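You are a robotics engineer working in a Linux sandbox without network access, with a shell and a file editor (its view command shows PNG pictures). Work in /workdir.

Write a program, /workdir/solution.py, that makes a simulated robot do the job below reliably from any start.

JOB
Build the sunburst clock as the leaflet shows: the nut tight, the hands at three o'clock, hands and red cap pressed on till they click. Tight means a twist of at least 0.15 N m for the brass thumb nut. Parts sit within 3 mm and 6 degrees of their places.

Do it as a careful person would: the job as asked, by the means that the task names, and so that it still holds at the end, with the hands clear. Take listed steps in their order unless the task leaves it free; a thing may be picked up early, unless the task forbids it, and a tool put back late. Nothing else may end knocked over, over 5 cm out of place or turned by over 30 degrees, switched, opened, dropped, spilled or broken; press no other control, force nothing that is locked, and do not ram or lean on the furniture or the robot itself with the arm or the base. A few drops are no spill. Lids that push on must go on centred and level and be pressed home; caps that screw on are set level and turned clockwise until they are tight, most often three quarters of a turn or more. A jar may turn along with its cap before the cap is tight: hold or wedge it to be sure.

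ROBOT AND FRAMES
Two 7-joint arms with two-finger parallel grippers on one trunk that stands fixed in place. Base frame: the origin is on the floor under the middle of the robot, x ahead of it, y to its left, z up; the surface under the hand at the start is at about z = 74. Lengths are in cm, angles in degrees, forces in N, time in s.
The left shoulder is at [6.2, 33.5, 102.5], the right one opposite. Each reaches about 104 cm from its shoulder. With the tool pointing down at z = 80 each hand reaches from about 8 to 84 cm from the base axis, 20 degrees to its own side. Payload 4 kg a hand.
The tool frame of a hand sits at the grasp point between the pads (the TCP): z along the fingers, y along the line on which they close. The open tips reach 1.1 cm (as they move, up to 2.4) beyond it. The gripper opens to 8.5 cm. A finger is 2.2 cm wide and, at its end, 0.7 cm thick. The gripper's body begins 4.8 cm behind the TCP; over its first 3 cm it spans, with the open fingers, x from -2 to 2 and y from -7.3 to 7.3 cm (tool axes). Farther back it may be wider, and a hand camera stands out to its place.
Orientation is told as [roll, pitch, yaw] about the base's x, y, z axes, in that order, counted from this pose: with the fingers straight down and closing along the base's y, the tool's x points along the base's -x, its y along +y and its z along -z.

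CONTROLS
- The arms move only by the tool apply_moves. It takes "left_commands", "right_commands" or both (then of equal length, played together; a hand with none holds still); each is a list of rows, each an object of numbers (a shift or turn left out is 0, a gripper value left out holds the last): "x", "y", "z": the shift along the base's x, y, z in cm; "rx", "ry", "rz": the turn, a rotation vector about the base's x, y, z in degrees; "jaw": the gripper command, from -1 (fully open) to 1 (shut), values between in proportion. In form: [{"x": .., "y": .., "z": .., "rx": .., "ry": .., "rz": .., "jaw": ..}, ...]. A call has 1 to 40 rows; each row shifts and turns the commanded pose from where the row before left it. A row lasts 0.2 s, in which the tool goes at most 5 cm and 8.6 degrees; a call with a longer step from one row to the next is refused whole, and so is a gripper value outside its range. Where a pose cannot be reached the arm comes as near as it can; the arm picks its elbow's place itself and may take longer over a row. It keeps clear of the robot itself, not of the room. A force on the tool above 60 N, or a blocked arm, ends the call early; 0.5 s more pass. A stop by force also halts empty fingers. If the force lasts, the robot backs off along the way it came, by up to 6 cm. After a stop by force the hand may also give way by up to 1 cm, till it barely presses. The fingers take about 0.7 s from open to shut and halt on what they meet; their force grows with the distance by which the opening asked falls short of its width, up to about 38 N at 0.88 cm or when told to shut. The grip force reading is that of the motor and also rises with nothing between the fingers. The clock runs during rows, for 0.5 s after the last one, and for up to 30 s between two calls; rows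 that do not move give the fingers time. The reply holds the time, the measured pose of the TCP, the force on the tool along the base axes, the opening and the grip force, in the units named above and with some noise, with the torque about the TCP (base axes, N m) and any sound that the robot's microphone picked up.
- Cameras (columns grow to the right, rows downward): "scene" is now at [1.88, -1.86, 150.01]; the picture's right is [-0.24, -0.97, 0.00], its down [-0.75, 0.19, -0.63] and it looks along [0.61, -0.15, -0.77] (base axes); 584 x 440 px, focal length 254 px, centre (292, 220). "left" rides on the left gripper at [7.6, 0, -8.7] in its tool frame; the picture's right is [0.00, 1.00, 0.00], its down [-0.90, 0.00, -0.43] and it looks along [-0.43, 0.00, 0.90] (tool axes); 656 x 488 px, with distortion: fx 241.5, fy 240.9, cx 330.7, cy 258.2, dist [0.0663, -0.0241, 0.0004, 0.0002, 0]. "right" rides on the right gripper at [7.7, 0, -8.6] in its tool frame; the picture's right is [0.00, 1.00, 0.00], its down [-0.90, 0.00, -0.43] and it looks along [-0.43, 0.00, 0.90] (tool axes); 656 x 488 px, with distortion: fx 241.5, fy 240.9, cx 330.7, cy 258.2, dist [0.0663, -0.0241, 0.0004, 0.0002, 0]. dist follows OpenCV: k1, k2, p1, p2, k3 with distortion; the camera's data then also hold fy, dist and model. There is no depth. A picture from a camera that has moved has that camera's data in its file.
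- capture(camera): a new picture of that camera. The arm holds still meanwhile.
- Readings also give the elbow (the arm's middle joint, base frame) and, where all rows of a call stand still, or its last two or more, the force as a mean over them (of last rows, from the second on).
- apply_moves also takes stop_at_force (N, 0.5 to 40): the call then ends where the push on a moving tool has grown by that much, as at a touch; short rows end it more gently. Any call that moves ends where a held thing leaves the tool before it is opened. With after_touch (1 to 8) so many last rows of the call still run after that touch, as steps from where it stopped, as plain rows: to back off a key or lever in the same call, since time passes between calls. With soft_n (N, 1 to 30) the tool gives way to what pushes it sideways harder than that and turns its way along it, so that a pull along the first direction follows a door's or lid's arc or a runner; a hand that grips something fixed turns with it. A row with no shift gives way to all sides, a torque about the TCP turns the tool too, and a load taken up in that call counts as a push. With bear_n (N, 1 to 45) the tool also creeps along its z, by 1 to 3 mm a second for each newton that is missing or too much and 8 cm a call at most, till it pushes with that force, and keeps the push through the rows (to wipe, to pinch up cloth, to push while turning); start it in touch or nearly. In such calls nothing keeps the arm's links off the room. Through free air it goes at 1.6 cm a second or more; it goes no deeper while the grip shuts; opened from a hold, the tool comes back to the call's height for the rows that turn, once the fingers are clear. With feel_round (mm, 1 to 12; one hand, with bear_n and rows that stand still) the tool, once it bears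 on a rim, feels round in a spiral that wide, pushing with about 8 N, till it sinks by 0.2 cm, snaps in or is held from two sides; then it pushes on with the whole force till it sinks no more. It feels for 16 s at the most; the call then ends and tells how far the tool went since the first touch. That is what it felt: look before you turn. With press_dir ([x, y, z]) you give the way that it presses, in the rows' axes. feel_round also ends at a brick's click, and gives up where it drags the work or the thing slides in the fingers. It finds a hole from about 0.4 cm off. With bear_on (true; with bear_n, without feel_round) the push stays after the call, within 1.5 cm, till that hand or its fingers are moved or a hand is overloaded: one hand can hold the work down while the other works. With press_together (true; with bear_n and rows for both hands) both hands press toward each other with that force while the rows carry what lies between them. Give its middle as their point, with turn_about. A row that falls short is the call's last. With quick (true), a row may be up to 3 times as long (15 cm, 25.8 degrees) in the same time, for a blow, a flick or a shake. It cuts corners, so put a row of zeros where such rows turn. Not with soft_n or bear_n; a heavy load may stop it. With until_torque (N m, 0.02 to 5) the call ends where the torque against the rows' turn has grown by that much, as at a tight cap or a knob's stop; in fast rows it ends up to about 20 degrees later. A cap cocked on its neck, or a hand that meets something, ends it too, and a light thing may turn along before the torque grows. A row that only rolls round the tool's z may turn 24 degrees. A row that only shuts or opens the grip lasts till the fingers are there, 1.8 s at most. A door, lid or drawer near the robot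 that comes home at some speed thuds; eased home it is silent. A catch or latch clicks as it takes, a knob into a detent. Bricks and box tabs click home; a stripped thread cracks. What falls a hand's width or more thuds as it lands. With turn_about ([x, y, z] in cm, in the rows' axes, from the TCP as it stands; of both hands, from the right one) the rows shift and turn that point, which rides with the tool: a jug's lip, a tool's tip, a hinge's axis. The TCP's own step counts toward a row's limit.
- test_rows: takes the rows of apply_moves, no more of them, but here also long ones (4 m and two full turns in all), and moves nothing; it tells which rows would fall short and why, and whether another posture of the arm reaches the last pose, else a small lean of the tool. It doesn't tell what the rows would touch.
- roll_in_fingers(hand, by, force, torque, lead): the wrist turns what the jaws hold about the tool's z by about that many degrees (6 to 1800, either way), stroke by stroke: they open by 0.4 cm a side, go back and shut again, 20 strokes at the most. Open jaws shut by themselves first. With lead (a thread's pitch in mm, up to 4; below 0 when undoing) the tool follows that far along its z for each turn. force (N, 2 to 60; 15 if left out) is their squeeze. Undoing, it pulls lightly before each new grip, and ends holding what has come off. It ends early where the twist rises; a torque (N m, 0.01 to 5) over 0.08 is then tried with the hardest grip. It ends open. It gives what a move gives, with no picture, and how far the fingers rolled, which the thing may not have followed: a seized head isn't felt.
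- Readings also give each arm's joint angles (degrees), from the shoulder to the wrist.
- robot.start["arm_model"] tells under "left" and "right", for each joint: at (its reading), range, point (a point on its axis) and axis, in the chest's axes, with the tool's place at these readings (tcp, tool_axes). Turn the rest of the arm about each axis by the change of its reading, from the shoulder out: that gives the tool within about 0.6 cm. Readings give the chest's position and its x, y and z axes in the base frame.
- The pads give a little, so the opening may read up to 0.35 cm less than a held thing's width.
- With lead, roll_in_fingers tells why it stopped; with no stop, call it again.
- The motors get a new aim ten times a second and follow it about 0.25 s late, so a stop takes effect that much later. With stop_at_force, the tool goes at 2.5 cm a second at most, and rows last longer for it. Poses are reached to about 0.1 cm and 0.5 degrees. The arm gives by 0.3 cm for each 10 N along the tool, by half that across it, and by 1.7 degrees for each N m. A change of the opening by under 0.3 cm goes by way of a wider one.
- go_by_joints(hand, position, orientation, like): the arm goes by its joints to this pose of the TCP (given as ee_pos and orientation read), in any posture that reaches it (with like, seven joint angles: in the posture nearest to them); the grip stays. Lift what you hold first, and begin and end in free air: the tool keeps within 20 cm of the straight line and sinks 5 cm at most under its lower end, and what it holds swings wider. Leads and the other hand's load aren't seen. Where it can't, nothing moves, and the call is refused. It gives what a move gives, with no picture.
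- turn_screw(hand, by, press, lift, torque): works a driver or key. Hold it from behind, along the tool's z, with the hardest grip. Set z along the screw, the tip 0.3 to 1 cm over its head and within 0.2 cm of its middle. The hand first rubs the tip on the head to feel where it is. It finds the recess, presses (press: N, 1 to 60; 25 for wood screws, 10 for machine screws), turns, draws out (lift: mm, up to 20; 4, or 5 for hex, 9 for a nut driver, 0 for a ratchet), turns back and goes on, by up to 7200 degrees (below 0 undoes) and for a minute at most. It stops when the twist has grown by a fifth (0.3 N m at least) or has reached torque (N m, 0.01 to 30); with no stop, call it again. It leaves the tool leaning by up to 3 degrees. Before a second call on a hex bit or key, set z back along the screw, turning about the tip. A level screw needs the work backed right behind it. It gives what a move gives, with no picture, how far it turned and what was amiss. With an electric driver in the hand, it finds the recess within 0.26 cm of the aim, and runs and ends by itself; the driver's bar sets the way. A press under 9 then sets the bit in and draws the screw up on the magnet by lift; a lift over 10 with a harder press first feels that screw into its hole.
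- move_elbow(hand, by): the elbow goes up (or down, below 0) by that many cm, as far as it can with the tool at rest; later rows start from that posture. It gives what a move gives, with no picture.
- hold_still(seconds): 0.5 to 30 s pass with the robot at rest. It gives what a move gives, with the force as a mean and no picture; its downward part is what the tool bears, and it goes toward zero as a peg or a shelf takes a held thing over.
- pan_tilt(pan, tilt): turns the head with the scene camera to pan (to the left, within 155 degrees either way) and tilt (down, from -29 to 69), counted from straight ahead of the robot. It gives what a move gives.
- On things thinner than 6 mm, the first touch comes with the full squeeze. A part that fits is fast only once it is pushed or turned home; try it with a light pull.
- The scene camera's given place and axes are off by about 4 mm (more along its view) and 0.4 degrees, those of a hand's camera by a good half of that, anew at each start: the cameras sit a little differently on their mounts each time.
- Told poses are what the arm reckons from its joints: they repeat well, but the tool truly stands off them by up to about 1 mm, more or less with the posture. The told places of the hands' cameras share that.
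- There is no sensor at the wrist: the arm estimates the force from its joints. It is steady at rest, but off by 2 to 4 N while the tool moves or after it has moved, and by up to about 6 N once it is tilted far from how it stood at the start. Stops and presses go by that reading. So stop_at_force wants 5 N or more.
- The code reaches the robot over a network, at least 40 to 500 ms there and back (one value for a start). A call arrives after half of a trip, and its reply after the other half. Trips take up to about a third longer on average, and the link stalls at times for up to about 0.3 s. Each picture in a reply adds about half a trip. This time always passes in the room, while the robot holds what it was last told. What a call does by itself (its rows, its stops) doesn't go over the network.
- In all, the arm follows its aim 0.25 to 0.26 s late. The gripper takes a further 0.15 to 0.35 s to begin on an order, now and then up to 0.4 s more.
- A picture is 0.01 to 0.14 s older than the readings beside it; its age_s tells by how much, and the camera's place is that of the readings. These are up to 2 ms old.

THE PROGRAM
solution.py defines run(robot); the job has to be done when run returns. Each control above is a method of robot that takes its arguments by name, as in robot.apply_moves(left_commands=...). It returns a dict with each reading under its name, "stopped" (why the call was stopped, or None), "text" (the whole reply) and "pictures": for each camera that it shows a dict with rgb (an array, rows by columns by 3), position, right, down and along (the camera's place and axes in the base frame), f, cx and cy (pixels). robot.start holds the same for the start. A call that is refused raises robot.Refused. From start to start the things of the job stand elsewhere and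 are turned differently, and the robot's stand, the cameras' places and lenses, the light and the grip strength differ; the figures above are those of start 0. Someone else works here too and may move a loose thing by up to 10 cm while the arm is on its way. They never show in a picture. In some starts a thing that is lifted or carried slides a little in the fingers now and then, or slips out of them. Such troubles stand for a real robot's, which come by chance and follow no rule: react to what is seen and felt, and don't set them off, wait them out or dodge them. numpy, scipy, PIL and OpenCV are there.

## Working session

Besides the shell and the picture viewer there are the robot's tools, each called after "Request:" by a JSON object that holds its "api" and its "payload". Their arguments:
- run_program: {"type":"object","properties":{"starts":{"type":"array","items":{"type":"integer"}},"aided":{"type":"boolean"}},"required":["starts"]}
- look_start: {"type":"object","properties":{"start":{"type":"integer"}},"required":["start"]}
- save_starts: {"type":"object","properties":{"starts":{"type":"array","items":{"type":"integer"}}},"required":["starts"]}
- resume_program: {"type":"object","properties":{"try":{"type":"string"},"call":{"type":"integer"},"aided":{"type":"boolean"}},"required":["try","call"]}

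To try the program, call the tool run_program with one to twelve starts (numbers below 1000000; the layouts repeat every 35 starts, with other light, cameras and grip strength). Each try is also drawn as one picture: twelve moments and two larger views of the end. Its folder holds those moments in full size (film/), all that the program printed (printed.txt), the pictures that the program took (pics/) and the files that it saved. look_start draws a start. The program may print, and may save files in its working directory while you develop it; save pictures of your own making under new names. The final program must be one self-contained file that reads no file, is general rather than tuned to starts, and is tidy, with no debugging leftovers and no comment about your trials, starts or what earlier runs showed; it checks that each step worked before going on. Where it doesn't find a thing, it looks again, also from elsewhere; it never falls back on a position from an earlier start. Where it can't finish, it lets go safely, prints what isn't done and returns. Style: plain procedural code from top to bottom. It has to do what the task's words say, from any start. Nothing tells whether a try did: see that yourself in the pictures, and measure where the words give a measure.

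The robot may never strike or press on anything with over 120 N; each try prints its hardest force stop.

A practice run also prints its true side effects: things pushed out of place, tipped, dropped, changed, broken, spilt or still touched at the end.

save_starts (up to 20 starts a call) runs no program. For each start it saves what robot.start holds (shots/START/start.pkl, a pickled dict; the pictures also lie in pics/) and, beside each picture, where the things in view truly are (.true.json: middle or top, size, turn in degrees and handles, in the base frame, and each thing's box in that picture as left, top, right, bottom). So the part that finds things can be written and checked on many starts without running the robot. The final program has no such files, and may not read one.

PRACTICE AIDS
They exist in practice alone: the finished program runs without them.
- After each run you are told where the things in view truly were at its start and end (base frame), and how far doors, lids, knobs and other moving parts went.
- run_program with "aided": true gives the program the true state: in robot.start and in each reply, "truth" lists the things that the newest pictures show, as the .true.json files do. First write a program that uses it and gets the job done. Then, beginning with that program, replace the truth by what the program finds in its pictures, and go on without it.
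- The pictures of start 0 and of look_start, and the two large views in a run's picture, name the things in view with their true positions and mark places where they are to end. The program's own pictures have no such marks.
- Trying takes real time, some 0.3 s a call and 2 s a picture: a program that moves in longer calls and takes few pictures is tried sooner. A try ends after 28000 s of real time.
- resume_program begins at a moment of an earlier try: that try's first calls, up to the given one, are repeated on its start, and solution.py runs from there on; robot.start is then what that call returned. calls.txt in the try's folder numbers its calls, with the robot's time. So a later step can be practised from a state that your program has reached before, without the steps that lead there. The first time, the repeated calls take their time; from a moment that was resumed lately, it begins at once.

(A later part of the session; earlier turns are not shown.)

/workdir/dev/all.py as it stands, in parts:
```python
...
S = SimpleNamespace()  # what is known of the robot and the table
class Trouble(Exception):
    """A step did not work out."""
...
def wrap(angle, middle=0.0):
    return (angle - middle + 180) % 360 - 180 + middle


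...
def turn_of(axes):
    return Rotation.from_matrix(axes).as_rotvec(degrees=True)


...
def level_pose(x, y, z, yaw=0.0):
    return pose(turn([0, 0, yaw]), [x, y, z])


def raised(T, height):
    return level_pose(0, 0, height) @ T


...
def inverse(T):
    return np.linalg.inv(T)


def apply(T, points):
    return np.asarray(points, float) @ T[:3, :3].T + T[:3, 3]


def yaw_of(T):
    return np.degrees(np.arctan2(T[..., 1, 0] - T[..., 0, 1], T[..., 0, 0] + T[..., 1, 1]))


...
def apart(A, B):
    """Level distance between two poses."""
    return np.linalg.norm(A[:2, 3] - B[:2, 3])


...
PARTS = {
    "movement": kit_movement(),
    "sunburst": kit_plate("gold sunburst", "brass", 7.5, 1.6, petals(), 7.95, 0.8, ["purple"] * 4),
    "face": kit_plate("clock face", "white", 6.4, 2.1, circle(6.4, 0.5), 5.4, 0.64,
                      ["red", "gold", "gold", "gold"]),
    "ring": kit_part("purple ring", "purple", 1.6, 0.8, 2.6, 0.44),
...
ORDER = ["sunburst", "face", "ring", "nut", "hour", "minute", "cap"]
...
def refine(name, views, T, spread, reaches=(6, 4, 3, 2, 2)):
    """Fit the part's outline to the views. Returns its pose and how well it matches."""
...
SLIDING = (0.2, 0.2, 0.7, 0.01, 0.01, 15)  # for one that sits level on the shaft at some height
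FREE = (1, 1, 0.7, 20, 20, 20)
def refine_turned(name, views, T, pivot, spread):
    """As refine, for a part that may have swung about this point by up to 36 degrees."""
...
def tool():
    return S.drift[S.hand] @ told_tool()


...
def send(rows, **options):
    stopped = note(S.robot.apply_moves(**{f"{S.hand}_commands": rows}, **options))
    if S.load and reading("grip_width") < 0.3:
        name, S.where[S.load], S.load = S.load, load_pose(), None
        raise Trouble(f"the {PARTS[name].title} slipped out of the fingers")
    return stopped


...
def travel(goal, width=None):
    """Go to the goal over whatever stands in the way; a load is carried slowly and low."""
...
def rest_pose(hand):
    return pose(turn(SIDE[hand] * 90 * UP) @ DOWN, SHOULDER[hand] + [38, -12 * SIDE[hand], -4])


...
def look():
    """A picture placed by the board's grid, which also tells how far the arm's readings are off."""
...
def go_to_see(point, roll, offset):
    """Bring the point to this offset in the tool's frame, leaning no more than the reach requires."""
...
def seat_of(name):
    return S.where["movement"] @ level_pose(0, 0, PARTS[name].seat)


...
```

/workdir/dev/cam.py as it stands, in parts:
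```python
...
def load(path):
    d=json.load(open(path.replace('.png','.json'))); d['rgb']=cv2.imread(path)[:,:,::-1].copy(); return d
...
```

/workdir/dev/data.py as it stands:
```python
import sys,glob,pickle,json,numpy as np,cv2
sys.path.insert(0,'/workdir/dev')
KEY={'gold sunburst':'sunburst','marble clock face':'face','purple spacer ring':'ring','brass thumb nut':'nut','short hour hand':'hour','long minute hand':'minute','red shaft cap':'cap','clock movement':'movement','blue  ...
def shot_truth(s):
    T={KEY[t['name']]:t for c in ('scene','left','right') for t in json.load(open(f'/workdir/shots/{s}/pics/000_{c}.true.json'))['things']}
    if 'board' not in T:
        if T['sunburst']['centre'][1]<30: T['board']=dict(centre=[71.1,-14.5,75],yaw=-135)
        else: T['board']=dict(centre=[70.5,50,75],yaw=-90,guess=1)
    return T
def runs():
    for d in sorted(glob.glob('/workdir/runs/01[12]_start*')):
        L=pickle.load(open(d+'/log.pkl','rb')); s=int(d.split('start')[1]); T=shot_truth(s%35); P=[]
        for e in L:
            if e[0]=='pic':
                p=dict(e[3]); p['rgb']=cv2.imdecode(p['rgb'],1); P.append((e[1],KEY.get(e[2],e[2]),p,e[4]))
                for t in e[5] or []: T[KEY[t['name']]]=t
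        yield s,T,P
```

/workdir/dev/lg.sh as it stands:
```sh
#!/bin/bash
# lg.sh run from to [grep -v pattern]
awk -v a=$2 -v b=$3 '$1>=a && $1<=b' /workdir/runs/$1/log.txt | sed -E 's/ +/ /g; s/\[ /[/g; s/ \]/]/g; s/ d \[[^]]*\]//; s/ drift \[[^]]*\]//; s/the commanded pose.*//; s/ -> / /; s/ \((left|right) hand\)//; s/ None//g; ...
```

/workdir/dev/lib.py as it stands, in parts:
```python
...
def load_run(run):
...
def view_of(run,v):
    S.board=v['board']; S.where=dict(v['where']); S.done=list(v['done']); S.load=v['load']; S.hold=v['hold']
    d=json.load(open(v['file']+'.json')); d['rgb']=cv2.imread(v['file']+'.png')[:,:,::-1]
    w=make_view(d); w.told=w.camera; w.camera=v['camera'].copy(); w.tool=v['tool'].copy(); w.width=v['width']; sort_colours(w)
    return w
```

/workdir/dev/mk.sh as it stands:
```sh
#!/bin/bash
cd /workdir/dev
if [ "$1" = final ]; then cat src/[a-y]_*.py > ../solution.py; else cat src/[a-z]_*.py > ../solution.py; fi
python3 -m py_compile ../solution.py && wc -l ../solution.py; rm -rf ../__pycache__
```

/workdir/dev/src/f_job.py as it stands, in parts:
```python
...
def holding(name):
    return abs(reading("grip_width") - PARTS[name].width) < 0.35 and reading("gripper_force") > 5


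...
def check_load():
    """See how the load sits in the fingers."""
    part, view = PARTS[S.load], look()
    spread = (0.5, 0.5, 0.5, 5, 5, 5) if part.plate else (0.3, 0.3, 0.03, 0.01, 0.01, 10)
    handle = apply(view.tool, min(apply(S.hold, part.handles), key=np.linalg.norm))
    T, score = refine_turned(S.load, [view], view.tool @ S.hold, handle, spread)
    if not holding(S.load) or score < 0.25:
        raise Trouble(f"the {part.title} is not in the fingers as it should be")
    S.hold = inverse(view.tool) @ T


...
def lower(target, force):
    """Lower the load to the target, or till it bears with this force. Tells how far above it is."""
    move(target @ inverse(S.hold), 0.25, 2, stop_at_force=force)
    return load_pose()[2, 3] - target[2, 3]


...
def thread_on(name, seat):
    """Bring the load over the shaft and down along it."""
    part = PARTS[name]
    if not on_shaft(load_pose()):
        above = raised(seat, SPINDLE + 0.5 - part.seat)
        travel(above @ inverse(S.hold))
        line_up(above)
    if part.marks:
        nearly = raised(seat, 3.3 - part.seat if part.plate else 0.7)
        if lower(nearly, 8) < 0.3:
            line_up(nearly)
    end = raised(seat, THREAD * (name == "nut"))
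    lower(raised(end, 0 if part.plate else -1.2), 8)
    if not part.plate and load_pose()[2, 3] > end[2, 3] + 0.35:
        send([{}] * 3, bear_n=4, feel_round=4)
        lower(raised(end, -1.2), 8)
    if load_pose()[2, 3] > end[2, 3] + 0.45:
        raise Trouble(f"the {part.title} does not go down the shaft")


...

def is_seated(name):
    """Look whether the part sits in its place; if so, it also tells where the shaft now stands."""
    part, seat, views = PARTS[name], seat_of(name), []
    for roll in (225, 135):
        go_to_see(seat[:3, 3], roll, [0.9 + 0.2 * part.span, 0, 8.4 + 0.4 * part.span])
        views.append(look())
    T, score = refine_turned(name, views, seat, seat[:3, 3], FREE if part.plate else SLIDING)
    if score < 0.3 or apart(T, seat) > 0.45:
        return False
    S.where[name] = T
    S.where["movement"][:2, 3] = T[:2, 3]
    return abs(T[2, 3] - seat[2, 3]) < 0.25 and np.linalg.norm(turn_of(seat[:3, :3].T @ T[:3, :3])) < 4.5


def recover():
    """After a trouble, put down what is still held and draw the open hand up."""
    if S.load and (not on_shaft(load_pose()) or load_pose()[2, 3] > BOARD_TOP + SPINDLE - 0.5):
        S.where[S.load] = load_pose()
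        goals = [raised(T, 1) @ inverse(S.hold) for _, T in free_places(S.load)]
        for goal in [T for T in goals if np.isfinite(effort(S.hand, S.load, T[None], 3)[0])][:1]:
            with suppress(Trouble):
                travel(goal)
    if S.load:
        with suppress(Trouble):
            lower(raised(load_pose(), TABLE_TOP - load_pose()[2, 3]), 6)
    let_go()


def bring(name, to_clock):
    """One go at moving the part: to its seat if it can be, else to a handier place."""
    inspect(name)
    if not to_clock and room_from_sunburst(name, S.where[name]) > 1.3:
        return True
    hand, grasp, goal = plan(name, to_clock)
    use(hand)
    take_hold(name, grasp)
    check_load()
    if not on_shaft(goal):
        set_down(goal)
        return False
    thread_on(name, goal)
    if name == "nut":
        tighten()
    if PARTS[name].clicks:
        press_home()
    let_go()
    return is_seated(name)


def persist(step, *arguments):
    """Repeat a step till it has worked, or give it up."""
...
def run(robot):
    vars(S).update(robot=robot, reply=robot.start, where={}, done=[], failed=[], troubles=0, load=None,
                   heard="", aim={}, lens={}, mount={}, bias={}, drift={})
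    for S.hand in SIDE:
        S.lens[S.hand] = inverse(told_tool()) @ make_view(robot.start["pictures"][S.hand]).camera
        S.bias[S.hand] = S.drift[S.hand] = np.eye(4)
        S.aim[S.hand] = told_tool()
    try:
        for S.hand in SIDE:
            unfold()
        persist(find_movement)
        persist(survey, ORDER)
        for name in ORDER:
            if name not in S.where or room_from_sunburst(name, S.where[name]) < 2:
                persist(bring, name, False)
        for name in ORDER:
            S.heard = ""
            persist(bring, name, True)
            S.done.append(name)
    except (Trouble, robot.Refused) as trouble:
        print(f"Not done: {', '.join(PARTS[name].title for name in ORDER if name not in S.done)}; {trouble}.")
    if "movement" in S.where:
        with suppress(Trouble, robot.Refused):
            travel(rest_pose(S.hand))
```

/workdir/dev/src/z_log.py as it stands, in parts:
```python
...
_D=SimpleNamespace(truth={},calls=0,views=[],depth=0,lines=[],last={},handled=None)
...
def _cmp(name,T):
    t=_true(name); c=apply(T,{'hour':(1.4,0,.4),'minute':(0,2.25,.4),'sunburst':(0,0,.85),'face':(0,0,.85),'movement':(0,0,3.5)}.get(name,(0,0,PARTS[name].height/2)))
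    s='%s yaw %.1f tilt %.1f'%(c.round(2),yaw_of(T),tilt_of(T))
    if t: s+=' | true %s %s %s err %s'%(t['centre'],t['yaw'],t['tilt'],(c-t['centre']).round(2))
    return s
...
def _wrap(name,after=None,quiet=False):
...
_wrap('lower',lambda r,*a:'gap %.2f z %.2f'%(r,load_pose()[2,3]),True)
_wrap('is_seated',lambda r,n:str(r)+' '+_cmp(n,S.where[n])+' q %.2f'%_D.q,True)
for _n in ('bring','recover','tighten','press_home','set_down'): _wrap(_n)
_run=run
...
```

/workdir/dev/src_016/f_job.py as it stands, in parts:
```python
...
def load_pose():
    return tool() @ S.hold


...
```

```bash
cd /workdir/dev; cat > chk.py <<'E'
import sys,glob,pickle,re,numpy as np
Z=dict(sunburst=77.3,face=77.8,ring=77.8,nut=78.7,hour=79.8,minute=80.7,cap=81.7)
for d in sorted(glob.glob(f'/workdir/runs/{sys.argv[1]}_*'),key=lambda d:int(d.split('start')[1])):
    V=pickle.load(open(d+'/views.pkl','rb')); T={}
    for v in V: T.update(v['truth'])
    m=V[0]['truth'].get('movement') or T['movement']; y0=m['yaw']; bad=[n for n in Z if n not in T or abs(T[n]['centre'][2]-Z[n])>0.11]
    L=open(d+'/log.txt').read()
    q=re.findall(r'is_seated -> True.* q ([\d.]+)',L); hq={}
    print(d.split('start')[1],'BAD'+str(bad) if bad else 'ok','mv',T['movement']['yaw']-y0,[T[n]['yaw']-y0 for n in ('sunburst','face','hour','minute') if n in T],'q',' '.join(x[1:] for x in q),'feel',L.count('it sank')+L.count('felt'),'tw',re.findall(r'row (\d+)[^\n]*torque grew',L))
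E
python3 chk.py 025; ./lg.sh 025_start2 160 196
```

```text
2 ok mv 0.0 [-3.0, -3.0, -1.0, 0.0] q .79 .81 .80 .59 .46 .51 .92 feel 1 tw ['4']
4 ok mv 0.0 [-2.0, -3.0, 0.0, 0.0] q .78 .82 .82 .62 .61 .61 .93 feel 0 tw ['7']
6 ok mv 0.0 [-3.0, -3.0, 0.0, 0.0] q .79 .76 .77 .58 .48 .51 .87 feel 0 tw ['6']
7 ok mv 0.0 [1.0, 0.0, -1.0, 0.0] q .79 .83 .84 .47 .61 .61 .92 feel 0 tw ['7']
8 ok mv 0.0 [-2.0, -2.0, 0.0, 0.0] q .78 .83 .84 .61 .67 .63 .89 feel 0 tw ['4']
9 ok mv 0.0 [-2.0, -1.0, 1.0, 0.0] q .78 .77 .81 .49 .61 .61 .87 feel 0 tw ['4']
10 ok mv 0.0 [-1.0, -1.0, 0.0, 0.0] q .79 .85 .83 .61 .76 .65 .94 feel 0 tw ['3']
11 ok mv 0.0 [-1.0, -2.0, 0.0, 0.0] q .78 .79 .78 .51 .72 .70 .89 feel 0 tw ['5']
12 ok mv 0.0 [-1.0, -2.0, 0.0, 0.0] q .77 .79 .78 .62 .55 .59 .90 feel 0 tw ['3']
13 ok mv 0.0 [-2.0, -3.0, -1.0, 1.0] q .77 .77 .76 .58 .52 .52 .87 feel 0 tw ['5']
15 ok mv 0.0 [-1.0, -1.0, -1.0, 0.0] q .79 .85 .80 .65 .66 .60 .91 feel 0 tw ['3']
16 ok mv 0.0 [-1.0, -1.0, 0.0, 0.0] q .78 .80 .82 .49 .71 .70 .94 feel 0 tw ['4']
163 337 take_hold w 3.07 q 0.85
164 337 check_load [56.81 -11.68 75.21] y-135.0 t0.1 | true [56.9, -11.6, 75.2] 120.0 0 err [-0.09 -0.08 0.01] q 0.75 h [-0.02 0.01 2.52]
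166 341 check_load [72.58 -16.37 82.7] y-135.0 t0.3 | true [72.5, -15.8, 83.3] 120.0 0 err [0.08 -0.57 -0.6] q 0.52 h [-0.57 -0. 2.5]
168 343 check_load [72.41 -15.78 82.64] y-135.0 t0.2 | true [72.4, -15.2, 83.2] 120.0 0 err [0.01 -0.58 -0.56] q 0.52 h [-0.51 0. 2.46]
170 344 ~ apply row 8: force [72.41, -15.47, 83.63] F [-1.3, -1.3, 0.4] M [0.28, -0.3, 0.0] w 3.07
170 346 lower gap 4.96 z 81.16
171 346 ~ apply row 3: it sank and bears again, or is held from two sides [72.49, -15.82, 81.22] F [-0.9, 0.9, 0.7] M [-0.07, -0.09, -0.09] w 3.07
172 354 ~ apply row 4: force [72.51, -15.82, 81.22] F [-0.8, 0.5, 1.1] M [-0.06, 0.08, -0.06] w 3.07
172 356 lower gap 2.55 z 78.75
172 356 TROUBLE the purple ring does not go down the shaft
172 356 recover
173 356 ~ apply row 3: force [72.5, -15.81, 81.22] F [-0.7, 0.3, 0.8] M [-0.04, 0.11, 0.02] w 3.07
173 357 lower gap 4.75 z 78.75
175 360 bring ring True
181 370 measure [72.43 -15.9 77.83] y-135.0 t0.0 | true [72.5, -15.8, 77.8] 120.0 0 err [-0.07 -0.1 0.03] q 0.79
181 370 plan right lean 0 roll 270 seat
186 381 take_hold w 3.07 q 0.77
187 381 check_load [72.4 -15.92 77.82] y-135.0 t0.0 | true [72.5, -15.8, 77.9] 120.0 0 err [-0.1 -0.12 -0.08] q 0.62 h [-0.02 0.01 2.49]
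188 381 ~ apply row 4: force [72.52, -15.97, 79.89] F [-1.7, -0.4, -0.8] M [0.26, -0.29, -0.12] w 3.07
188 382 lower gap 1.19 z 77.39
196 395 is_seated True [72.45 -15.9 77.82] y-135.0 t0.0 | true [72.5, -15.8, 77.8] 120.0 0 err [-0.05 -0.1 0.02] q 0.80
196 395 bring nut True
```

```bash
cd /workdir/dev; cat > t18.py <<'E'
from lib import *
import sys
for d in sorted(glob.glob('/workdir/runs/025_*')):
    run=d.split('/')[-1]; V=load_run(run); views=[view_of(run,v) for v in V[-2:]]; out=[]
    for n in ('sunburst','face','hour','minute'):
        seat=seat_of(n); T,q=refine_turned(n,views,seat,seat[:3,3],SLIDING)
        out.append('%s q%.2f y%.1f z%.2f'%(n[:4],q,wrap(yaw_of(T)-yaw_of(seat)),T[2,3]-seat[2,3]))
    print(run[9:],' | '.join(out))
E
python3 t18.py
cat > t19.py <<'E'
from lib import *
import sys
def centre(name,T): return apply(T,{'hour':(1.4,0,.4),'minute':(0,2.25,.4),'sunburst':(0,0,.85),'face':(0,0,.85)}.get(name,(0,0,PARTS[name].height/2)))
for d in sorted(glob.glob('/workdir/runs/%s_*'%sys.argv[1])):
    run=d.split('/')[-1]; V=load_run(run)
    for v in V:
        n=v['load']
        if not n or n not in v['truth'] or PARTS[n].plate: continue
        w=view_of(run,v); t=v['truth'][n]; E=w.tool@S.hold
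        T,q=refine_turned(n,[w],E,apply(E,[0,0,0]),(0.3, 0.3, 0.03, 0.01, 0.01, 10))
        G,q3=refine(n,[w],T,(.4,.4,.4,.01,.01,10),(6,4,3,2,2))
        f=lambda T:'%s y%.0f'%((centre(n,T)-t['centre']).round(2),wrap(yaw_of(T)-t['yaw']) if PARTS[n].marks else 0)
        if q3>q+0.06 or abs(centre(n,T)[2]-t['centre'][2])>0.15 or t['tilt']>3: print(run[9:],v['call'],n,'tt',t['tilt'],'| %.2f'%q,f(T),'| %.2f'%q3,f(G))
E
python3 t19.py 025
```

```text
10 sunb q0.77 y-0.8 z-0.03 | face q0.82 y-0.7 z0.09 | hour q0.46 y-0.9 z0.03 | minu q0.50 y-0.8 z0.02
11 sunb q0.76 y-1.6 z-0.00 | face q0.78 y-1.7 z0.12 | hour q0.43 y-1.0 z0.01 | minu q0.46 y-0.1 z0.08
12 sunb q0.74 y-1.5 z-0.00 | face q0.77 y-1.9 z0.12 | hour q0.32 y-0.8 z0.06 | minu q0.39 y-0.6 z-0.00
13 sunb q0.75 y-2.4 z-0.01 | face q0.77 y-3.1 z0.12 | hour q0.28 y-1.7 z0.06 | minu q0.38 y-0.2 z0.08
15 sunb q0.78 y-1.2 z-0.02 | face q0.82 y-1.5 z0.09 | hour q0.39 y-1.1 z0.03 | minu q0.48 y-0.5 z-0.02
16 sunb q0.77 y-1.3 z-0.01 | face q0.80 y-1.2 z0.11 | hour q0.37 y-0.7 z0.02 | minu q0.47 y0.5 z0.09
2 sunb q0.77 y-2.8 z-0.02 | face q0.79 y-2.9 z0.10 | hour q0.42 y-1.6 z0.05 | minu q0.34 y-0.5 z0.02
4 sunb q0.75 y-2.2 z-0.02 | face q0.82 y-3.0 z0.09 | hour q0.40 y-0.1 z0.07 | minu q0.43 y-0.5 z0.03
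6 sunb q0.76 y-3.0 z-0.01 | face q0.76 y-3.0 z0.12 | hour q0.27 y-0.1 z0.04 | minu q0.37 y-0.9 z-0.02
7 sunb q0.76 y0.7 z-0.02 | face q0.80 y0.1 z0.09 | hour q0.42 y-1.9 z0.04 | minu q0.42 y-0.4 z0.05
8 sunb q0.78 y-1.9 z-0.02 | face q0.80 y-2.0 z0.11 | hour q0.41 y-1.1 z0.06 | minu q0.46 y-0.7 z-0.00
9 sunb q0.75 y-1.6 z-0.01 | face q0.79 y-1.7 z0.11 | hour q0.31 y-0.1 z0.06 | minu q0.45 y-0.5 z0.06
10 123 nut tt 0 | 0.61 [-0.   -0.05 -0.02] y0 | 0.82 [-0.81 -0.85 -1.37] y0
10 161 hour tt 1 | 0.76 [-0.02 -0.19  0.26] y-0 | 0.79 [-0.03 -0.08  0.07] y0
10 164 hour tt 1 | 0.60 [-0.02 -0.23  0.23] y0 | 0.61 [-0.03 -0.16  0.1 ] y0
11 163 nut tt 0 | 0.64 [-0.05 -0.01 -0.08] y0 | 0.77 [-0.04 -1.03 -1.3 ] y0
11 287 cap tt 0 | 0.89 [-0.02  0.07 -0.01] y0 | 0.96 [-0.04 -0.08 -0.23] y0
12 203 nut tt 0 | 0.64 [ 0.08 -0.05 -0.06] y0 | 0.76 [-0.63 -0.81 -1.25] y0
12 310 cap tt 0 | 0.88 [ 0.03 -0.11 -0.05] y0 | 0.95 [-0.1  -0.21 -0.28] y0
12 312 cap tt 0 | 0.76 [ 0.08  0.02 -0.02] y0 | 0.84 [-0.02 -0.12 -0.25] y0
13 140 nut tt 0 | 0.68 [-0.04  0.06 -0.06] y0 | 0.75 [-0.84 -0.75 -1.38] y0
13 249 cap tt 0 | 0.80 [-0.01  0.1  -0.02] y0 | 0.92 [-0.19 -0.05 -0.34] y0
15 147 nut tt 0 | 0.65 [-0.49  0.57 -0.06] y0 | 0.79 [-1.29 -0.19 -1.39] y0
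15 242 cap tt 0 | 0.78 [-0.    0.18 -0.05] y0 | 0.90 [-0.17  0.04 -0.39] y0
16 193 nut tt 1 | 0.64 [-0.15 -0.07 -0.06] y0 | 0.77 [-0.14 -1.11 -1.31] y0
16 233 hour tt 0 | 0.79 [-0.15  0.06 -0.1 ] y0 | 0.86 [-0.13  0.22 -0.38] y-0
2 166 ring tt 0 | 0.52 [ 0.08 -0.57 -0.6 ] y0 | 0.77 [-0.05 -0.05 -0.02] y0
2 168 ring tt 0 | 0.53 [ 0.01 -0.58 -0.55] y0 | 0.76 [-0.1  -0.13 -0.05] y0
2 208 nut tt 0 | 0.62 [-0.11 -0.08 -0.04] y0 | 0.74 [-0.9  -0.85 -1.34] y0
2 317 cap tt 0 | 0.89 [-0.06 -0.04  0.01] y0 | 0.95 [-0.2  -0.17 -0.27] y0
4 163 nut tt 1 | 0.61 [ 0.03 -0.02 -0.05] y0 | 0.78 [-0.74 -0.79 -1.32] y0
4 257 cap tt 0 | 0.89 [ 0.13 -0.08 -0.05] y0 | 0.95 [-0.01 -0.19 -0.31] y0
6 117 ring tt 27 | 0.49 [ 0.52 -0.22 -0.  ] y0 | 0.51 [ 0.59 -0.29  0.07] y0
6 158 nut tt 0 | 0.63 [ 0.35 -0.47  0.03] y0 | 0.73 [-0.4  -1.26 -1.23] y0
6 250 cap tt 1 | 0.85 [ 0.14 -0.45 -0.  ] y0 | 0.92 [-0.01 -0.6  -0.29] y0
7 136 nut tt 0 | 0.64 [-0.05  0.01  0.05] y0 | 0.78 [-0.87 -0.83 -1.31] y0
7 229 cap tt 0 | 0.87 [ 0.02 -0.03 -0.02] y0 | 0.95 [-0.02  0.12 -0.23] y0
8 140 nut tt 0 | 0.63 [-0.41  0.55 -0.06] y0 | 0.79 [-1.2  -0.21 -1.36] y0
```

```bash
cd /workdir/dev/src; python3 - <<'E'
def sub(f,a,b):
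    s=open(f).read(); assert s.count(a)==1,(f,a,s.count(a)); open(f,'w').write(s.replace(a,b))
sub('f_job.py','''    if not holding(S.load) or score < 0.25:
''','''    slid, slid_score = refine(S.load, [view], T, SLIDING_UP)
    if slid_score > score + 0.15 and abs(slid[2, 3] - T[2, 3]) < 0.8:
        T, score = slid, slid_score
    if not holding(S.load) or score < 0.25:
'''.replace('SLIDING_UP','(0.4, 0.4, 0.4, 0.01, 0.01, 10)'))
sub('f_job.py','''    if not part.plate and load_pose()[2, 3] > end[2, 3] + 0.35:
        send([{}] * 3, bear_n=4, feel_round=4)
        lower(raised(end, -1.2), 8)
''','''    for _ in range(0 if part.plate else 2):
        if load_pose()[2, 3] > end[2, 3] + 0.35:
            send([{}] * 3, bear_n=4, feel_round=4)
            lower(raised(end, -1.2), 8)
''')
s=open('f_job.py').read()
a=s.index('def is_seated'); b=s.index('def recover')
s=s[:a]+'''def look_at_clock(name):
    """Two views of the place of this part."""
    span, views = PARTS[name].span, []
    for roll in (225, 135):
        go_to_see(seat_of(name)[:3, 3], roll, [0.9 + 0.2 * span, 0, 8.4 + 0.4 * span])
        views.append(look())
    return views


def is_seated(name, views, least=0.33):
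    """Whether the part sits in its place. On the shaft, it also tells where the shaft now stands."""
    seat = seat_of(name)
    T, score = refine_turned(name, views, seat, seat[:3, 3], FREE if PARTS[name].plate else SLIDING)
    if score < least or apart(T, seat) > 0.45:
        return False
    S.where[name] = T
    S.where["movement"][:2, 3] = T[:2, 3]
    return abs(T[2, 3] - seat[2, 3]) < 0.25 and np.linalg.norm(turn_of(seat[:3, :3].T @ T[:3, :3])) < 4.5


def follow_face():
    """Tightening drags the face round a little; let the hands' places go along with it."""
    seat = seat_of("face")
    T, score = refine_turned("face", look_at_clock("face"), seat, seat[:3, 3], SLIDING)
    drag = yaw_of(inverse(seat) @ T)
    S.where["movement"] = S.where["movement"] @ level_pose(0, 0, 0, drag - np.clip(drag / 2, -1.5, 1.5))
    return score > 0.4


'''+s[b:]
s=s.replace("    return is_seated(name)\n","    return is_seated(name, look_at_clock(name))\n")
s=s.replace('''            S.heard = ""
            persist(bring, name, True)
            S.done.append(name)
''','''            S.heard = ""
            persist(bring, name, True)
            S.done.append(name)
            if name == "nut":
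                persist(follow_face)
        views = look_at_clock("minute")
        for name in ("sunburst", "face", "hour", "minute"):
            if not is_seated(name, views, 0.2):
                S.done.remove(name)
        if S.done != ORDER:
            raise Trouble("it has not stayed in its place")
''')
s=s.replace('''            travel(rest_pose(S.hand))
''','''            go_to_see(seat_of("cap")[:3, 3], 180, [4, 0, 16])
''')
s=s.replace('''    drag = yaw_of(inverse(seat) @ T)
    S.where["movement"] = S.where["movement"] @ level_pose(0, 0, 0, drag - np.clip(drag / 2, -1.5, 1.5))
    return score > 0.4
''','''    if score < 0.4:
        return False
    drag = yaw_of(inverse(seat) @ T)
    S.where["movement"] = S.where["movement"] @ level_pose(0, 0, 0, drag - np.clip(drag / 2, -1.5, 1.5))
    return True
''')
open('f_job.py','w').write(s)
sub('z_log.py',"_wrap('is_seated',lambda r,n:","_wrap('is_seated',lambda r,n,*a:")
sub('z_log.py',"_cmp(n,S.where[n])+' q %.2f'%_D.q,True)\nfor","_cmp(n,S.where[n])+' q %.2f'%_D.q,True)\nfor")
E
cd ..; ./mk.sh
```

```text
1327 ../solution.py
```

Request:
{"api": "run_program", "payload": {"starts": [17,18,19,20,21,22,23,24,25,26,27,28], "aided": true}}

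```text
start 17: the program ran to its end; ended at 697 s after 259 calls; force stops 0; side effects: none; picture: runs/026_start17/film.png
truly, at the start (base frame, cm): gold sunburst middle [61.2, 62.2, 75.7], turned 115.0 degrees; marble clock face middle [69.5, 21.4, 75.7], turned 107.0 degrees; purple spacer ring middle [76.5, 2.3, 75.2], turned 159.0 degrees; brass thumb nut middle [59.2, 8.0, 75.2], turned -58.0 degrees; short hour hand middle [50.6, 26.8, 75.2], turned -93.0 degrees; long minute hand middle [44.9, 16.0, 75.2], turned 159.0 degrees; red shaft cap middle [54.6, 0.4, 75.4], turned 119.0 degrees; clock movement middle [62.5, 40.0, 78.3], turned -90.0 degrees; blue project board middle [60.5, 40.0, 75.0], turned -90.0 degrees
truly, at the end (base frame, cm): gold sunburst middle [62.5, 40.0, 77.3], turned -93.0 degrees; marble clock face middle [62.5, 40.0, 77.8], turned -93.0 degrees; purple spacer ring middle [62.6, 40.0, 77.8], turned 158.0 degrees; brass thumb nut middle [62.5, 40.0, 78.7], turned -78.0 degrees; short hour hand middle [62.5, 38.6, 79.8], turned -92.0 degrees; long minute hand middle [64.8, 39.9, 80.7], turned -92.0 degrees; red shaft cap middle [62.5, 40.0, 81.7], turned 118.0 degrees; blue project board middle [60.5, 40.0, 75.0], turned -90.0 degrees; clock leaflet middle [91.6, 39.0, 87.3], turned -84.0 degrees
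done ['sunburst', 'face', 'ring', 'nut', 'hour', 'minute', 'cap'] t 697 cpu 35 calls 259

start 18: the program ran to its end; ended at 859 s after 332 calls; force stops 0; side effects: none; picture: runs/026_start18/film.png
truly, at the start (base frame, cm): gold sunburst middle [92.8, 4.4, 75.7], turned 20.0 degrees; marble clock face middle [60.8, -34.7, 75.7], turned -120.0 degrees; purple spacer ring middle [44.2, -47.6, 75.1], turned -24.0 degrees; brass thumb nut middle [52.9, -44.3, 75.2], turned 0.0 degrees; short hour hand middle [58.5, -15.6, 75.2], turned 115.0 degrees; long minute hand middle [44.5, -27.8, 75.2], turned 59.0 degrees; red shaft cap middle [37.4, -33.3, 75.4], turned -19.0 degrees; clock leaflet middle [91.6, -39.4, 87.3], turned -128.0 degrees
truly, at the end (base frame, cm): gold sunburst middle [72.5, -15.9, 77.3], turned -137.0 degrees; marble clock face middle [72.5, -15.9, 77.8], turned -137.0 degrees; purple spacer ring middle [72.5, -15.9, 77.8], turned -36.0 degrees; brass thumb nut middle [72.5, -16.0, 78.7], turned -15.0 degrees; short hour hand middle [71.5, -16.9, 79.8], turned -136.0 degrees; long minute hand middle [74.1, -17.6, 80.7], turned -136.0 degrees; red shaft cap middle [72.5, -16.0, 81.7], turned -19.0 degrees; clock movement middle [72.5, -16.0, 78.3], turned -135.0 degrees; blue project board middle [71.1, -14.5, 75.0], turned -135.0 degrees; clock leaflet middle [91.6, -39.4, 87.3], turned -128.0 degrees
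done ['sunburst', 'face', 'ring', 'nut', 'hour', 'minute', 'cap'] t 858 cpu 39 calls 332
140 306 TROUBLE the purple ring slipped out of the fingers
179 382 TROUBLE the thumb nut slipped out of the fingers

start 19: the program ran to its end; ended at 743 s after 261 calls; force stops 0; side effects: none; picture: runs/026_start19/film.png
truly, at the start (base frame, cm): gold sunburst middle [62.1, 75.6, 75.7], turned 107.0 degrees; marble clock face middle [65.9, 34.1, 75.7], turned -124.0 degrees; purple spacer ring middle [63.9, 5.7, 74.4], turned 11.0 degrees; brass thumb nut middle [68.9, 16.4, 75.2], turned -65.0 degrees; short hour hand middle [50.5, 32.8, 75.2], turned -179.0 degrees; long minute hand middle [51.7, 24.6, 75.2], turned -145.0 degrees; red shaft cap middle [58.9, 6.7, 74.6], turned 54.0 degrees; blue project board middle [65.5, 50.0, 75.0], turned -90.0 degrees; clock movement middle [67.5, 50.0, 78.3], turned -90.0 degrees
truly, at the end (base frame, cm): gold sunburst middle [67.6, 50.0, 77.3], turned -91.0 degrees; marble clock face middle [67.6, 50.0, 77.8], turned -92.0 degrees; purple spacer ring middle [67.5, 50.0, 77.8], turned -37.0 degrees; brass thumb nut middle [67.5, 50.0, 78.7], turned -83.0 degrees; short hour hand middle [67.5, 48.6, 79.8], turned -91.0 degrees; long minute hand middle [69.8, 50.0, 80.7], turned -91.0 degrees; red shaft cap middle [67.5, 50.0, 81.7], turned 52.0 degrees; blue project board middle [65.5, 50.0, 75.0], turned -90.0 degrees; clock leaflet middle [95.9, 54.8, 87.3], turned -96.0 degrees
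done ['sunburst', 'face', 'ring', 'nut', 'hour', 'minute', 'cap'] t 742 cpu 33 calls 261

start 20: the program ran to its end; ended at 728 s after 259 calls; force stops 0; side effects: none; picture: runs/026_start20/film.png
truly, at the start (base frame, cm): gold sunburst middle [62.4, 80.3, 75.7], turned -2.0 degrees; marble clock face middle [72.6, 42.3, 75.7], turned -61.0 degrees; purple spacer ring middle [60.6, 18.9, 75.2], turned 44.0 degrees; brass thumb nut middle [66.7, 24.5, 75.2], turned 106.0 degrees; short hour hand middle [59.8, 33.0, 75.2], turned 93.0 degrees; long minute hand middle [59.1, 26.5, 75.2], turned -91.0 degrees; red shaft cap middle [57.5, 14.3, 75.4], turned 94.0 degrees
truly, at the end (base frame, cm): gold sunburst middle [67.5, 55.0, 77.3], turned -92.0 degrees; marble clock face middle [67.5, 55.0, 77.8], turned -92.0 degrees; purple spacer ring middle [67.5, 55.0, 77.8], turned 42.0 degrees; brass thumb nut middle [67.5, 55.0, 78.7], turned 93.0 degrees; short hour hand middle [67.5, 53.6, 79.8], turned -91.0 degrees; long minute hand middle [69.8, 54.9, 80.7], turned -91.0 degrees; red shaft cap middle [67.5, 55.0, 81.7], turned 96.0 degrees; blue project board middle [65.5, 55.0, 75.0], turned -90.0 degrees; clock leaflet middle [98.0, 56.6, 87.3], turned -96.0 degrees
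done ['sunburst', 'face', 'ring', 'nut', 'hour', 'minute', 'cap'] t 728 cpu 32 calls 259

start 21: the program ran to its end; ended at 954 s after 317 calls; force stops 0; side effects: none; picture: runs/026_start21/film.png
truly, at the start (base frame, cm): gold sunburst middle [95.0, 9.5, 75.7], turned 14.0 degrees; marble clock face middle [63.1, -32.0, 75.7], turned -180.0 degrees; purple spacer ring middle [32.3, -37.0, 74.8], turned -28.0 degrees; brass thumb nut middle [52.2, -41.6, 75.2], turned -23.0 degrees; short hour hand middle [50.9, -13.5, 75.2], turned 127.0 degrees; long minute hand middle [45.3, -20.2, 75.2], turned 146.0 degrees; red shaft cap middle [41.1, -37.4, 75.4], turned -47.0 degrees
truly, at the end (base frame, cm): gold sunburst middle [72.5, -16.0, 77.3], turned -137.0 degrees; marble clock face middle [72.5, -16.0, 77.8], turned -136.0 degrees; purple spacer ring middle [72.5, -16.0, 77.8], turned -31.0 degrees; brass thumb nut middle [72.5, -16.0, 78.7], turned -36.0 degrees; short hour hand middle [71.4, -17.0, 79.7], turned -136.0 degrees; long minute hand middle [74.0, -17.6, 80.7], turned -136.0 degrees; red shaft cap middle [72.5, -16.0, 81.7], turned -49.0 degrees; clock movement middle [72.5, -16.0, 78.3], turned -135.0 degrees; blue project board middle [71.1, -14.5, 75.0], turned -135.0 degrees; clock leaflet middle [89.4, -40.7, 87.3], turned -137.0 degrees
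done ['sunburst', 'face', 'ring', 'nut', 'hour', 'minute', 'cap'] t 954 cpu 43 calls 317
69 179 TROUBLE the gold sunburst slipped out of the fingers

start 22: the program ran to its end; ended at 713 s after 284 calls; force stops 0; side effects: none; picture: runs/026_start22/film.png
truly, at the start (base frame, cm): gold sunburst middle [62.3, 60.1, 75.7], turned -36.0 degrees; marble clock face middle [69.2, 23.6, 75.7], turned 0.0 degrees; purple spacer ring middle [73.5, -4.6, 74.4], turned 161.0 degrees; brass thumb nut middle [67.2, 7.2, 75.2], turned -156.0 degrees; short hour hand middle [47.8, 28.9, 75.2], turned -179.0 degrees; long minute hand middle [49.5, 7.9, 75.2], turned 127.0 degrees; red shaft cap middle [57.0, 3.4, 75.4], turned -122.0 degrees; clock movement middle [62.5, 40.0, 78.3], turned -90.0 degrees; blue project board middle [60.5, 40.0, 75.0], turned -90.0 degrees; clock leaflet middle [90.1, 35.8, 87.3], turned -91.0 degrees
truly, at the end (base frame, cm): gold sunburst middle [62.6, 40.0, 77.3], turned -93.0 degrees; marble clock face middle [62.6, 40.0, 77.8], turned -93.0 degrees; purple spacer ring middle [62.6, 40.0, 77.8], turned 157.0 degrees; brass thumb nut middle [62.5, 40.0, 78.7], turned -172.0 degrees; short hour hand middle [62.5, 38.6, 79.8], turned -92.0 degrees; long minute hand middle [64.8, 40.0, 80.7], turned -91.0 degrees; red shaft cap middle [62.5, 40.0, 81.7], turned -123.0 degrees; blue project board middle [60.5, 40.0, 75.0], turned -90.0 degrees; clock leaflet middle [90.1, 35.8, 87.3], turned -91.0 degrees
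done ['sunburst', 'face', 'ring', 'nut', 'hour', 'minute', 'cap'] t 713 cpu 39 calls 284

start 23: the program ran to its end; ended at 857 s after 310 calls; force stops 0; side effects: none; picture: runs/026_start23/film.png
truly, at the start (base frame, cm): gold sunburst middle [84.9, 4.8, 75.7], turned 98.0 degrees; marble clock face middle [60.0, -29.9, 75.7], turned 125.0 degrees; purple spacer ring middle [52.5, -48.5, 75.2], turned 113.0 degrees; brass thumb nut middle [38.7, -40.8, 75.2], turned -69.0 degrees; short hour hand middle [53.8, -14.9, 75.2], turned -95.0 degrees; long minute hand middle [40.6, -26.9, 75.2], turned -159.0 degrees; red shaft cap middle [34.7, -27.8, 75.4], turned -79.0 degrees; blue project board middle [71.1, -14.5, 75.0], turned -135.0 degrees
truly, at the end (base frame, cm): gold sunburst middle [72.5, -15.9, 77.3], turned -138.0 degrees; marble clock face middle [72.5, -15.9, 77.8], turned -138.0 degrees; purple spacer ring middle [72.5, -15.9, 77.8], turned 110.0 degrees; brass thumb nut middle [72.5, -16.0, 78.7], turned -85.0 degrees; short hour hand middle [71.5, -16.9, 79.8], turned -137.0 degrees; long minute hand middle [74.0, -17.6, 80.7], turned -137.0 degrees; red shaft cap middle [72.5, -16.0, 81.7], turned -79.0 degrees; clock movement middle [72.5, -16.0, 78.3], turned -135.0 degrees; blue project board middle [71.1, -14.5, 75.0], turned -135.0 degrees; clock leaflet middle [95.4, -34.5, 87.3], turned -144.0 degrees
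done ['sunburst', 'face', 'ring', 'nut', 'hour', 'minute', 'cap'] t 857 cpu 39 calls 310
109 256 MOVED face [56.9, -31.5, 75.7] call 106 -> [50.5, -24.2, 75.7] 0
109 256 TROUBLE the clock face is no longer where it was

start 24: the program ran to its end; ended at 745 s after 276 calls; force stops 0; side effects: none; picture: runs/026_start24/film.png
truly, at the start (base frame, cm): gold sunburst middle [98.7, 5.1, 75.7], turned -134.0 degrees; marble clock face middle [65.5, -29.5, 75.7], turned -77.0 degrees; purple spacer ring middle [45.1, -35.9, 75.2], turned 22.0 degrees; brass thumb nut middle [43.7, -50.4, 74.4], turned -161.0 degrees; short hour hand middle [48.6, -16.8, 75.2], turned -9.0 degrees; long minute hand middle [49.2, -25.8, 75.2], turned -164.0 degrees; red shaft cap middle [46.7, -30.9, 75.4], turned 133.0 degrees; blue project board middle [71.1, -14.5, 75.0], turned -135.0 degrees; clock movement middle [72.5, -15.9, 78.3], turned -135.0 degrees
truly, at the end (base frame, cm): gold sunburst middle [72.5, -15.9, 77.3], turned -138.0 degrees; marble clock face middle [72.5, -15.9, 77.8], turned -138.0 degrees; purple spacer ring middle [72.5, -15.9, 77.8], turned 19.0 degrees; brass thumb nut middle [72.5, -15.9, 78.7], turned -176.0 degrees; short hour hand middle [71.5, -16.9, 79.8], turned -138.0 degrees; long minute hand middle [74.0, -17.6, 80.7], turned -137.0 degrees; red shaft cap middle [72.5, -15.9, 81.7], turned 133.0 degrees; clock movement middle [72.5, -15.9, 78.3], turned -135.0 degrees; blue project board middle [71.1, -14.5, 75.0], turned -135.0 degrees; clock leaflet middle [100.0, -28.0, 87.3], turned -140.0 degrees
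done ['sunburst', 'face', 'ring', 'nut', 'hour', 'minute', 'cap'] t 745 cpu 35 calls 276
241 676 MOVED cap [46.7, -30.9, 75.4] call 238 -> [37.1, -33.3, 75.4] 0
241 676 TROUBLE the red cap is no longer where it was

start 25: the program ran to its end; ended at 771 s after 274 calls; force stops 0; side effects: none; picture: runs/026_start25/film.png
truly, at the start (base frame, cm): gold sunburst middle [60.9, 76.2, 75.7], turned -57.0 degrees; marble clock face middle [83.4, 10.7, 75.5], turned -95.0 degrees; purple spacer ring middle [50.3, 9.4, 75.2], turned -173.0 degrees; brass thumb nut middle [63.4, 5.9, 75.2], turned 162.0 degrees; short hour hand middle [51.5, 28.1, 75.2], turned 47.0 degrees; long minute hand middle [57.7, 19.5, 75.2], turned -90.0 degrees; red shaft cap middle [58.8, 4.7, 75.4], turned -69.0 degrees; clock movement middle [67.5, 45.0, 78.3], turned -90.0 degrees; blue project board middle [65.5, 45.0, 75.0], turned -90.0 degrees
truly, at the end (base frame, cm): gold sunburst middle [67.5, 45.1, 77.3], turned -92.0 degrees; marble clock face middle [67.5, 45.1, 77.8], turned -92.0 degrees; purple spacer ring middle [67.5, 45.1, 77.8], turned -167.0 degrees; brass thumb nut middle [67.5, 45.0, 78.7], turned 147.0 degrees; short hour hand middle [67.5, 43.6, 79.8], turned -91.0 degrees; long minute hand middle [69.8, 45.0, 80.7], turned -91.0 degrees; red shaft cap middle [67.5, 45.0, 81.7], turned -70.0 degrees; blue project board middle [65.5, 45.0, 75.0], turned -90.0 degrees; clock leaflet middle [98.1, 47.7, 87.3], turned -85.0 degrees
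done ['sunburst', 'face', 'ring', 'nut', 'hour', 'minute', 'cap'] t 771 cpu 42 calls 274

start 26: the program ran to its end; ended at 802 s after 325 calls; force stops 0; side effects: none; picture: runs/026_start26/film.png
truly, at the start (base frame, cm): gold sunburst middle [62.7, 61.0, 75.7], turned 59.0 degrees; marble clock face middle [68.8, 23.4, 75.7], turned -139.0 degrees; purple spacer ring middle [54.6, -2.8, 74.9], turned 113.0 degrees; brass thumb nut middle [70.4, -2.9, 74.9], turned -50.0 degrees; short hour hand middle [55.7, 16.9, 75.2], turned 90.0 degrees; long minute hand middle [51.0, 13.2, 75.2], turned 37.0 degrees; red shaft cap middle [51.5, 3.5, 75.4], turned 43.0 degrees; clock movement middle [62.5, 40.0, 78.3], turned -90.0 degrees; blue project board middle [60.5, 40.0, 75.0], turned -90.0 degrees
truly, at the end (base frame, cm): gold sunburst middle [62.5, 40.1, 77.3], turned -91.0 degrees; marble clock face middle [62.5, 40.1, 77.8], turned -91.0 degrees; purple spacer ring middle [62.5, 40.1, 77.8], turned 104.0 degrees; brass thumb nut middle [62.5, 40.0, 78.7], turned -68.0 degrees; short hour hand middle [62.5, 38.6, 79.7], turned -89.0 degrees; long minute hand middle [64.8, 40.0, 80.7], turned -90.0 degrees; red shaft cap middle [62.5, 40.0, 81.7], turned 39.0 degrees; blue project board middle [60.5, 40.0, 75.0], turned -90.0 degrees; clock leaflet middle [89.8, 34.3, 87.3], turned -91.0 degrees
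done ['sunburst', 'face', 'ring', 'nut', 'hour', 'minute', 'cap'] t 802 cpu 41 calls 325
292 740 TROUBLE the red cap did not click

start 27: the program ran to its end; ended at 719 s after 260 calls; force stops 0; side effects: none; picture: runs/026_start27/film.png
truly, at the start (base frame, cm): gold sunburst middle [94.5, 7.9, 75.7], turned -42.0 degrees; marble clock face middle [57.6, -32.4, 75.7], turned -125.0 degrees; purple spacer ring middle [55.1, -47.9, 75.2], turned 54.0 degrees; brass thumb nut middle [49.6, -43.4, 75.2], turned 12.0 degrees; short hour hand middle [49.2, -15.9, 75.2], turned 48.0 degrees; long minute hand middle [47.8, -26.1, 75.2], turned 121.0 degrees; red shaft cap middle [39.4, -33.2, 75.4], turned -45.0 degrees; clock movement middle [72.5, -15.9, 78.3], turned -135.0 degrees; blue project board middle [71.1, -14.5, 75.0], turned -135.0 degrees
truly, at the end (base frame, cm): gold sunburst middle [72.5, -15.9, 77.3], turned -138.0 degrees; marble clock face middle [72.5, -15.9, 77.8], turned -138.0 degrees; purple spacer ring middle [72.5, -15.9, 77.8], turned 52.0 degrees; brass thumb nut middle [72.5, -16.0, 78.7], turned -4.0 degrees; short hour hand middle [71.4, -16.9, 79.8], turned -139.0 degrees; long minute hand middle [74.0, -17.6, 80.7], turned -138.0 degrees; red shaft cap middle [72.5, -16.0, 81.7], turned -48.0 degrees; clock movement middle [72.5, -16.0, 78.3], turned -135.0 degrees; blue project board middle [71.1, -14.5, 75.0], turned -135.0 degrees; clock leaflet middle [94.5, -33.5, 87.3], turned -138.0 degrees
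done ['sunburst', 'face', 'ring', 'nut', 'hour', 'minute', 'cap'] t 719 cpu 33 calls 260
75 178 MOVED face [57.6, -32.4, 75.7] call 72 -> [59.0, -39.7, 75.7] 0
75 178 TROUBLE the clock face is no longer where it was

start 28: the program ran to its end; ended at 807 s after 297 calls; force stops 0; side effects: none; picture: runs/026_start28/film.png
truly, at the start (base frame, cm): gold sunburst middle [74.8, 67.8, 75.7], turned -99.0 degrees; marble clock face middle [77.2, 31.4, 75.7], turned 8.0 degrees; purple spacer ring middle [65.6, 37.2, 75.2], turned 72.0 degrees; brass thumb nut middle [67.9, 12.0, 75.2], turned -125.0 degrees; short hour hand middle [65.5, 26.8, 75.2], turned 142.0 degrees; long minute hand middle [54.5, 19.8, 75.2], turned 179.0 degrees; red shaft cap middle [61.1, 4.0, 75.4], turned 24.0 degrees; blue project board middle [70.5, 45.0, 75.0], turned -90.0 degrees; clock movement middle [72.5, 45.0, 78.3], turned -90.0 degrees
truly, at the end (base frame, cm): gold sunburst middle [72.5, 45.1, 77.3], turned -91.0 degrees; marble clock face middle [72.5, 45.0, 77.8], turned -91.0 degrees; purple spacer ring middle [72.5, 45.1, 77.8], turned 71.0 degrees; brass thumb nut middle [72.5, 45.0, 78.7], turned -139.0 degrees; short hour hand middle [72.5, 43.6, 79.8], turned -90.0 degrees; long minute hand middle [74.8, 45.0, 80.7], turned -90.0 degrees; red shaft cap middle [72.5, 45.0, 81.7], turned 17.0 degrees; blue project board middle [70.5, 45.0, 75.0], turned -90.0 degrees; clock leaflet middle [101.3, 51.9, 87.3], turned -88.0 degrees
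done ['sunburst', 'face', 'ring', 'nut', 'hour', 'minute', 'cap'] t 807 cpu 37 calls 297
81 176 TROUBLE the gold sunburst slipped out of the fingers
```

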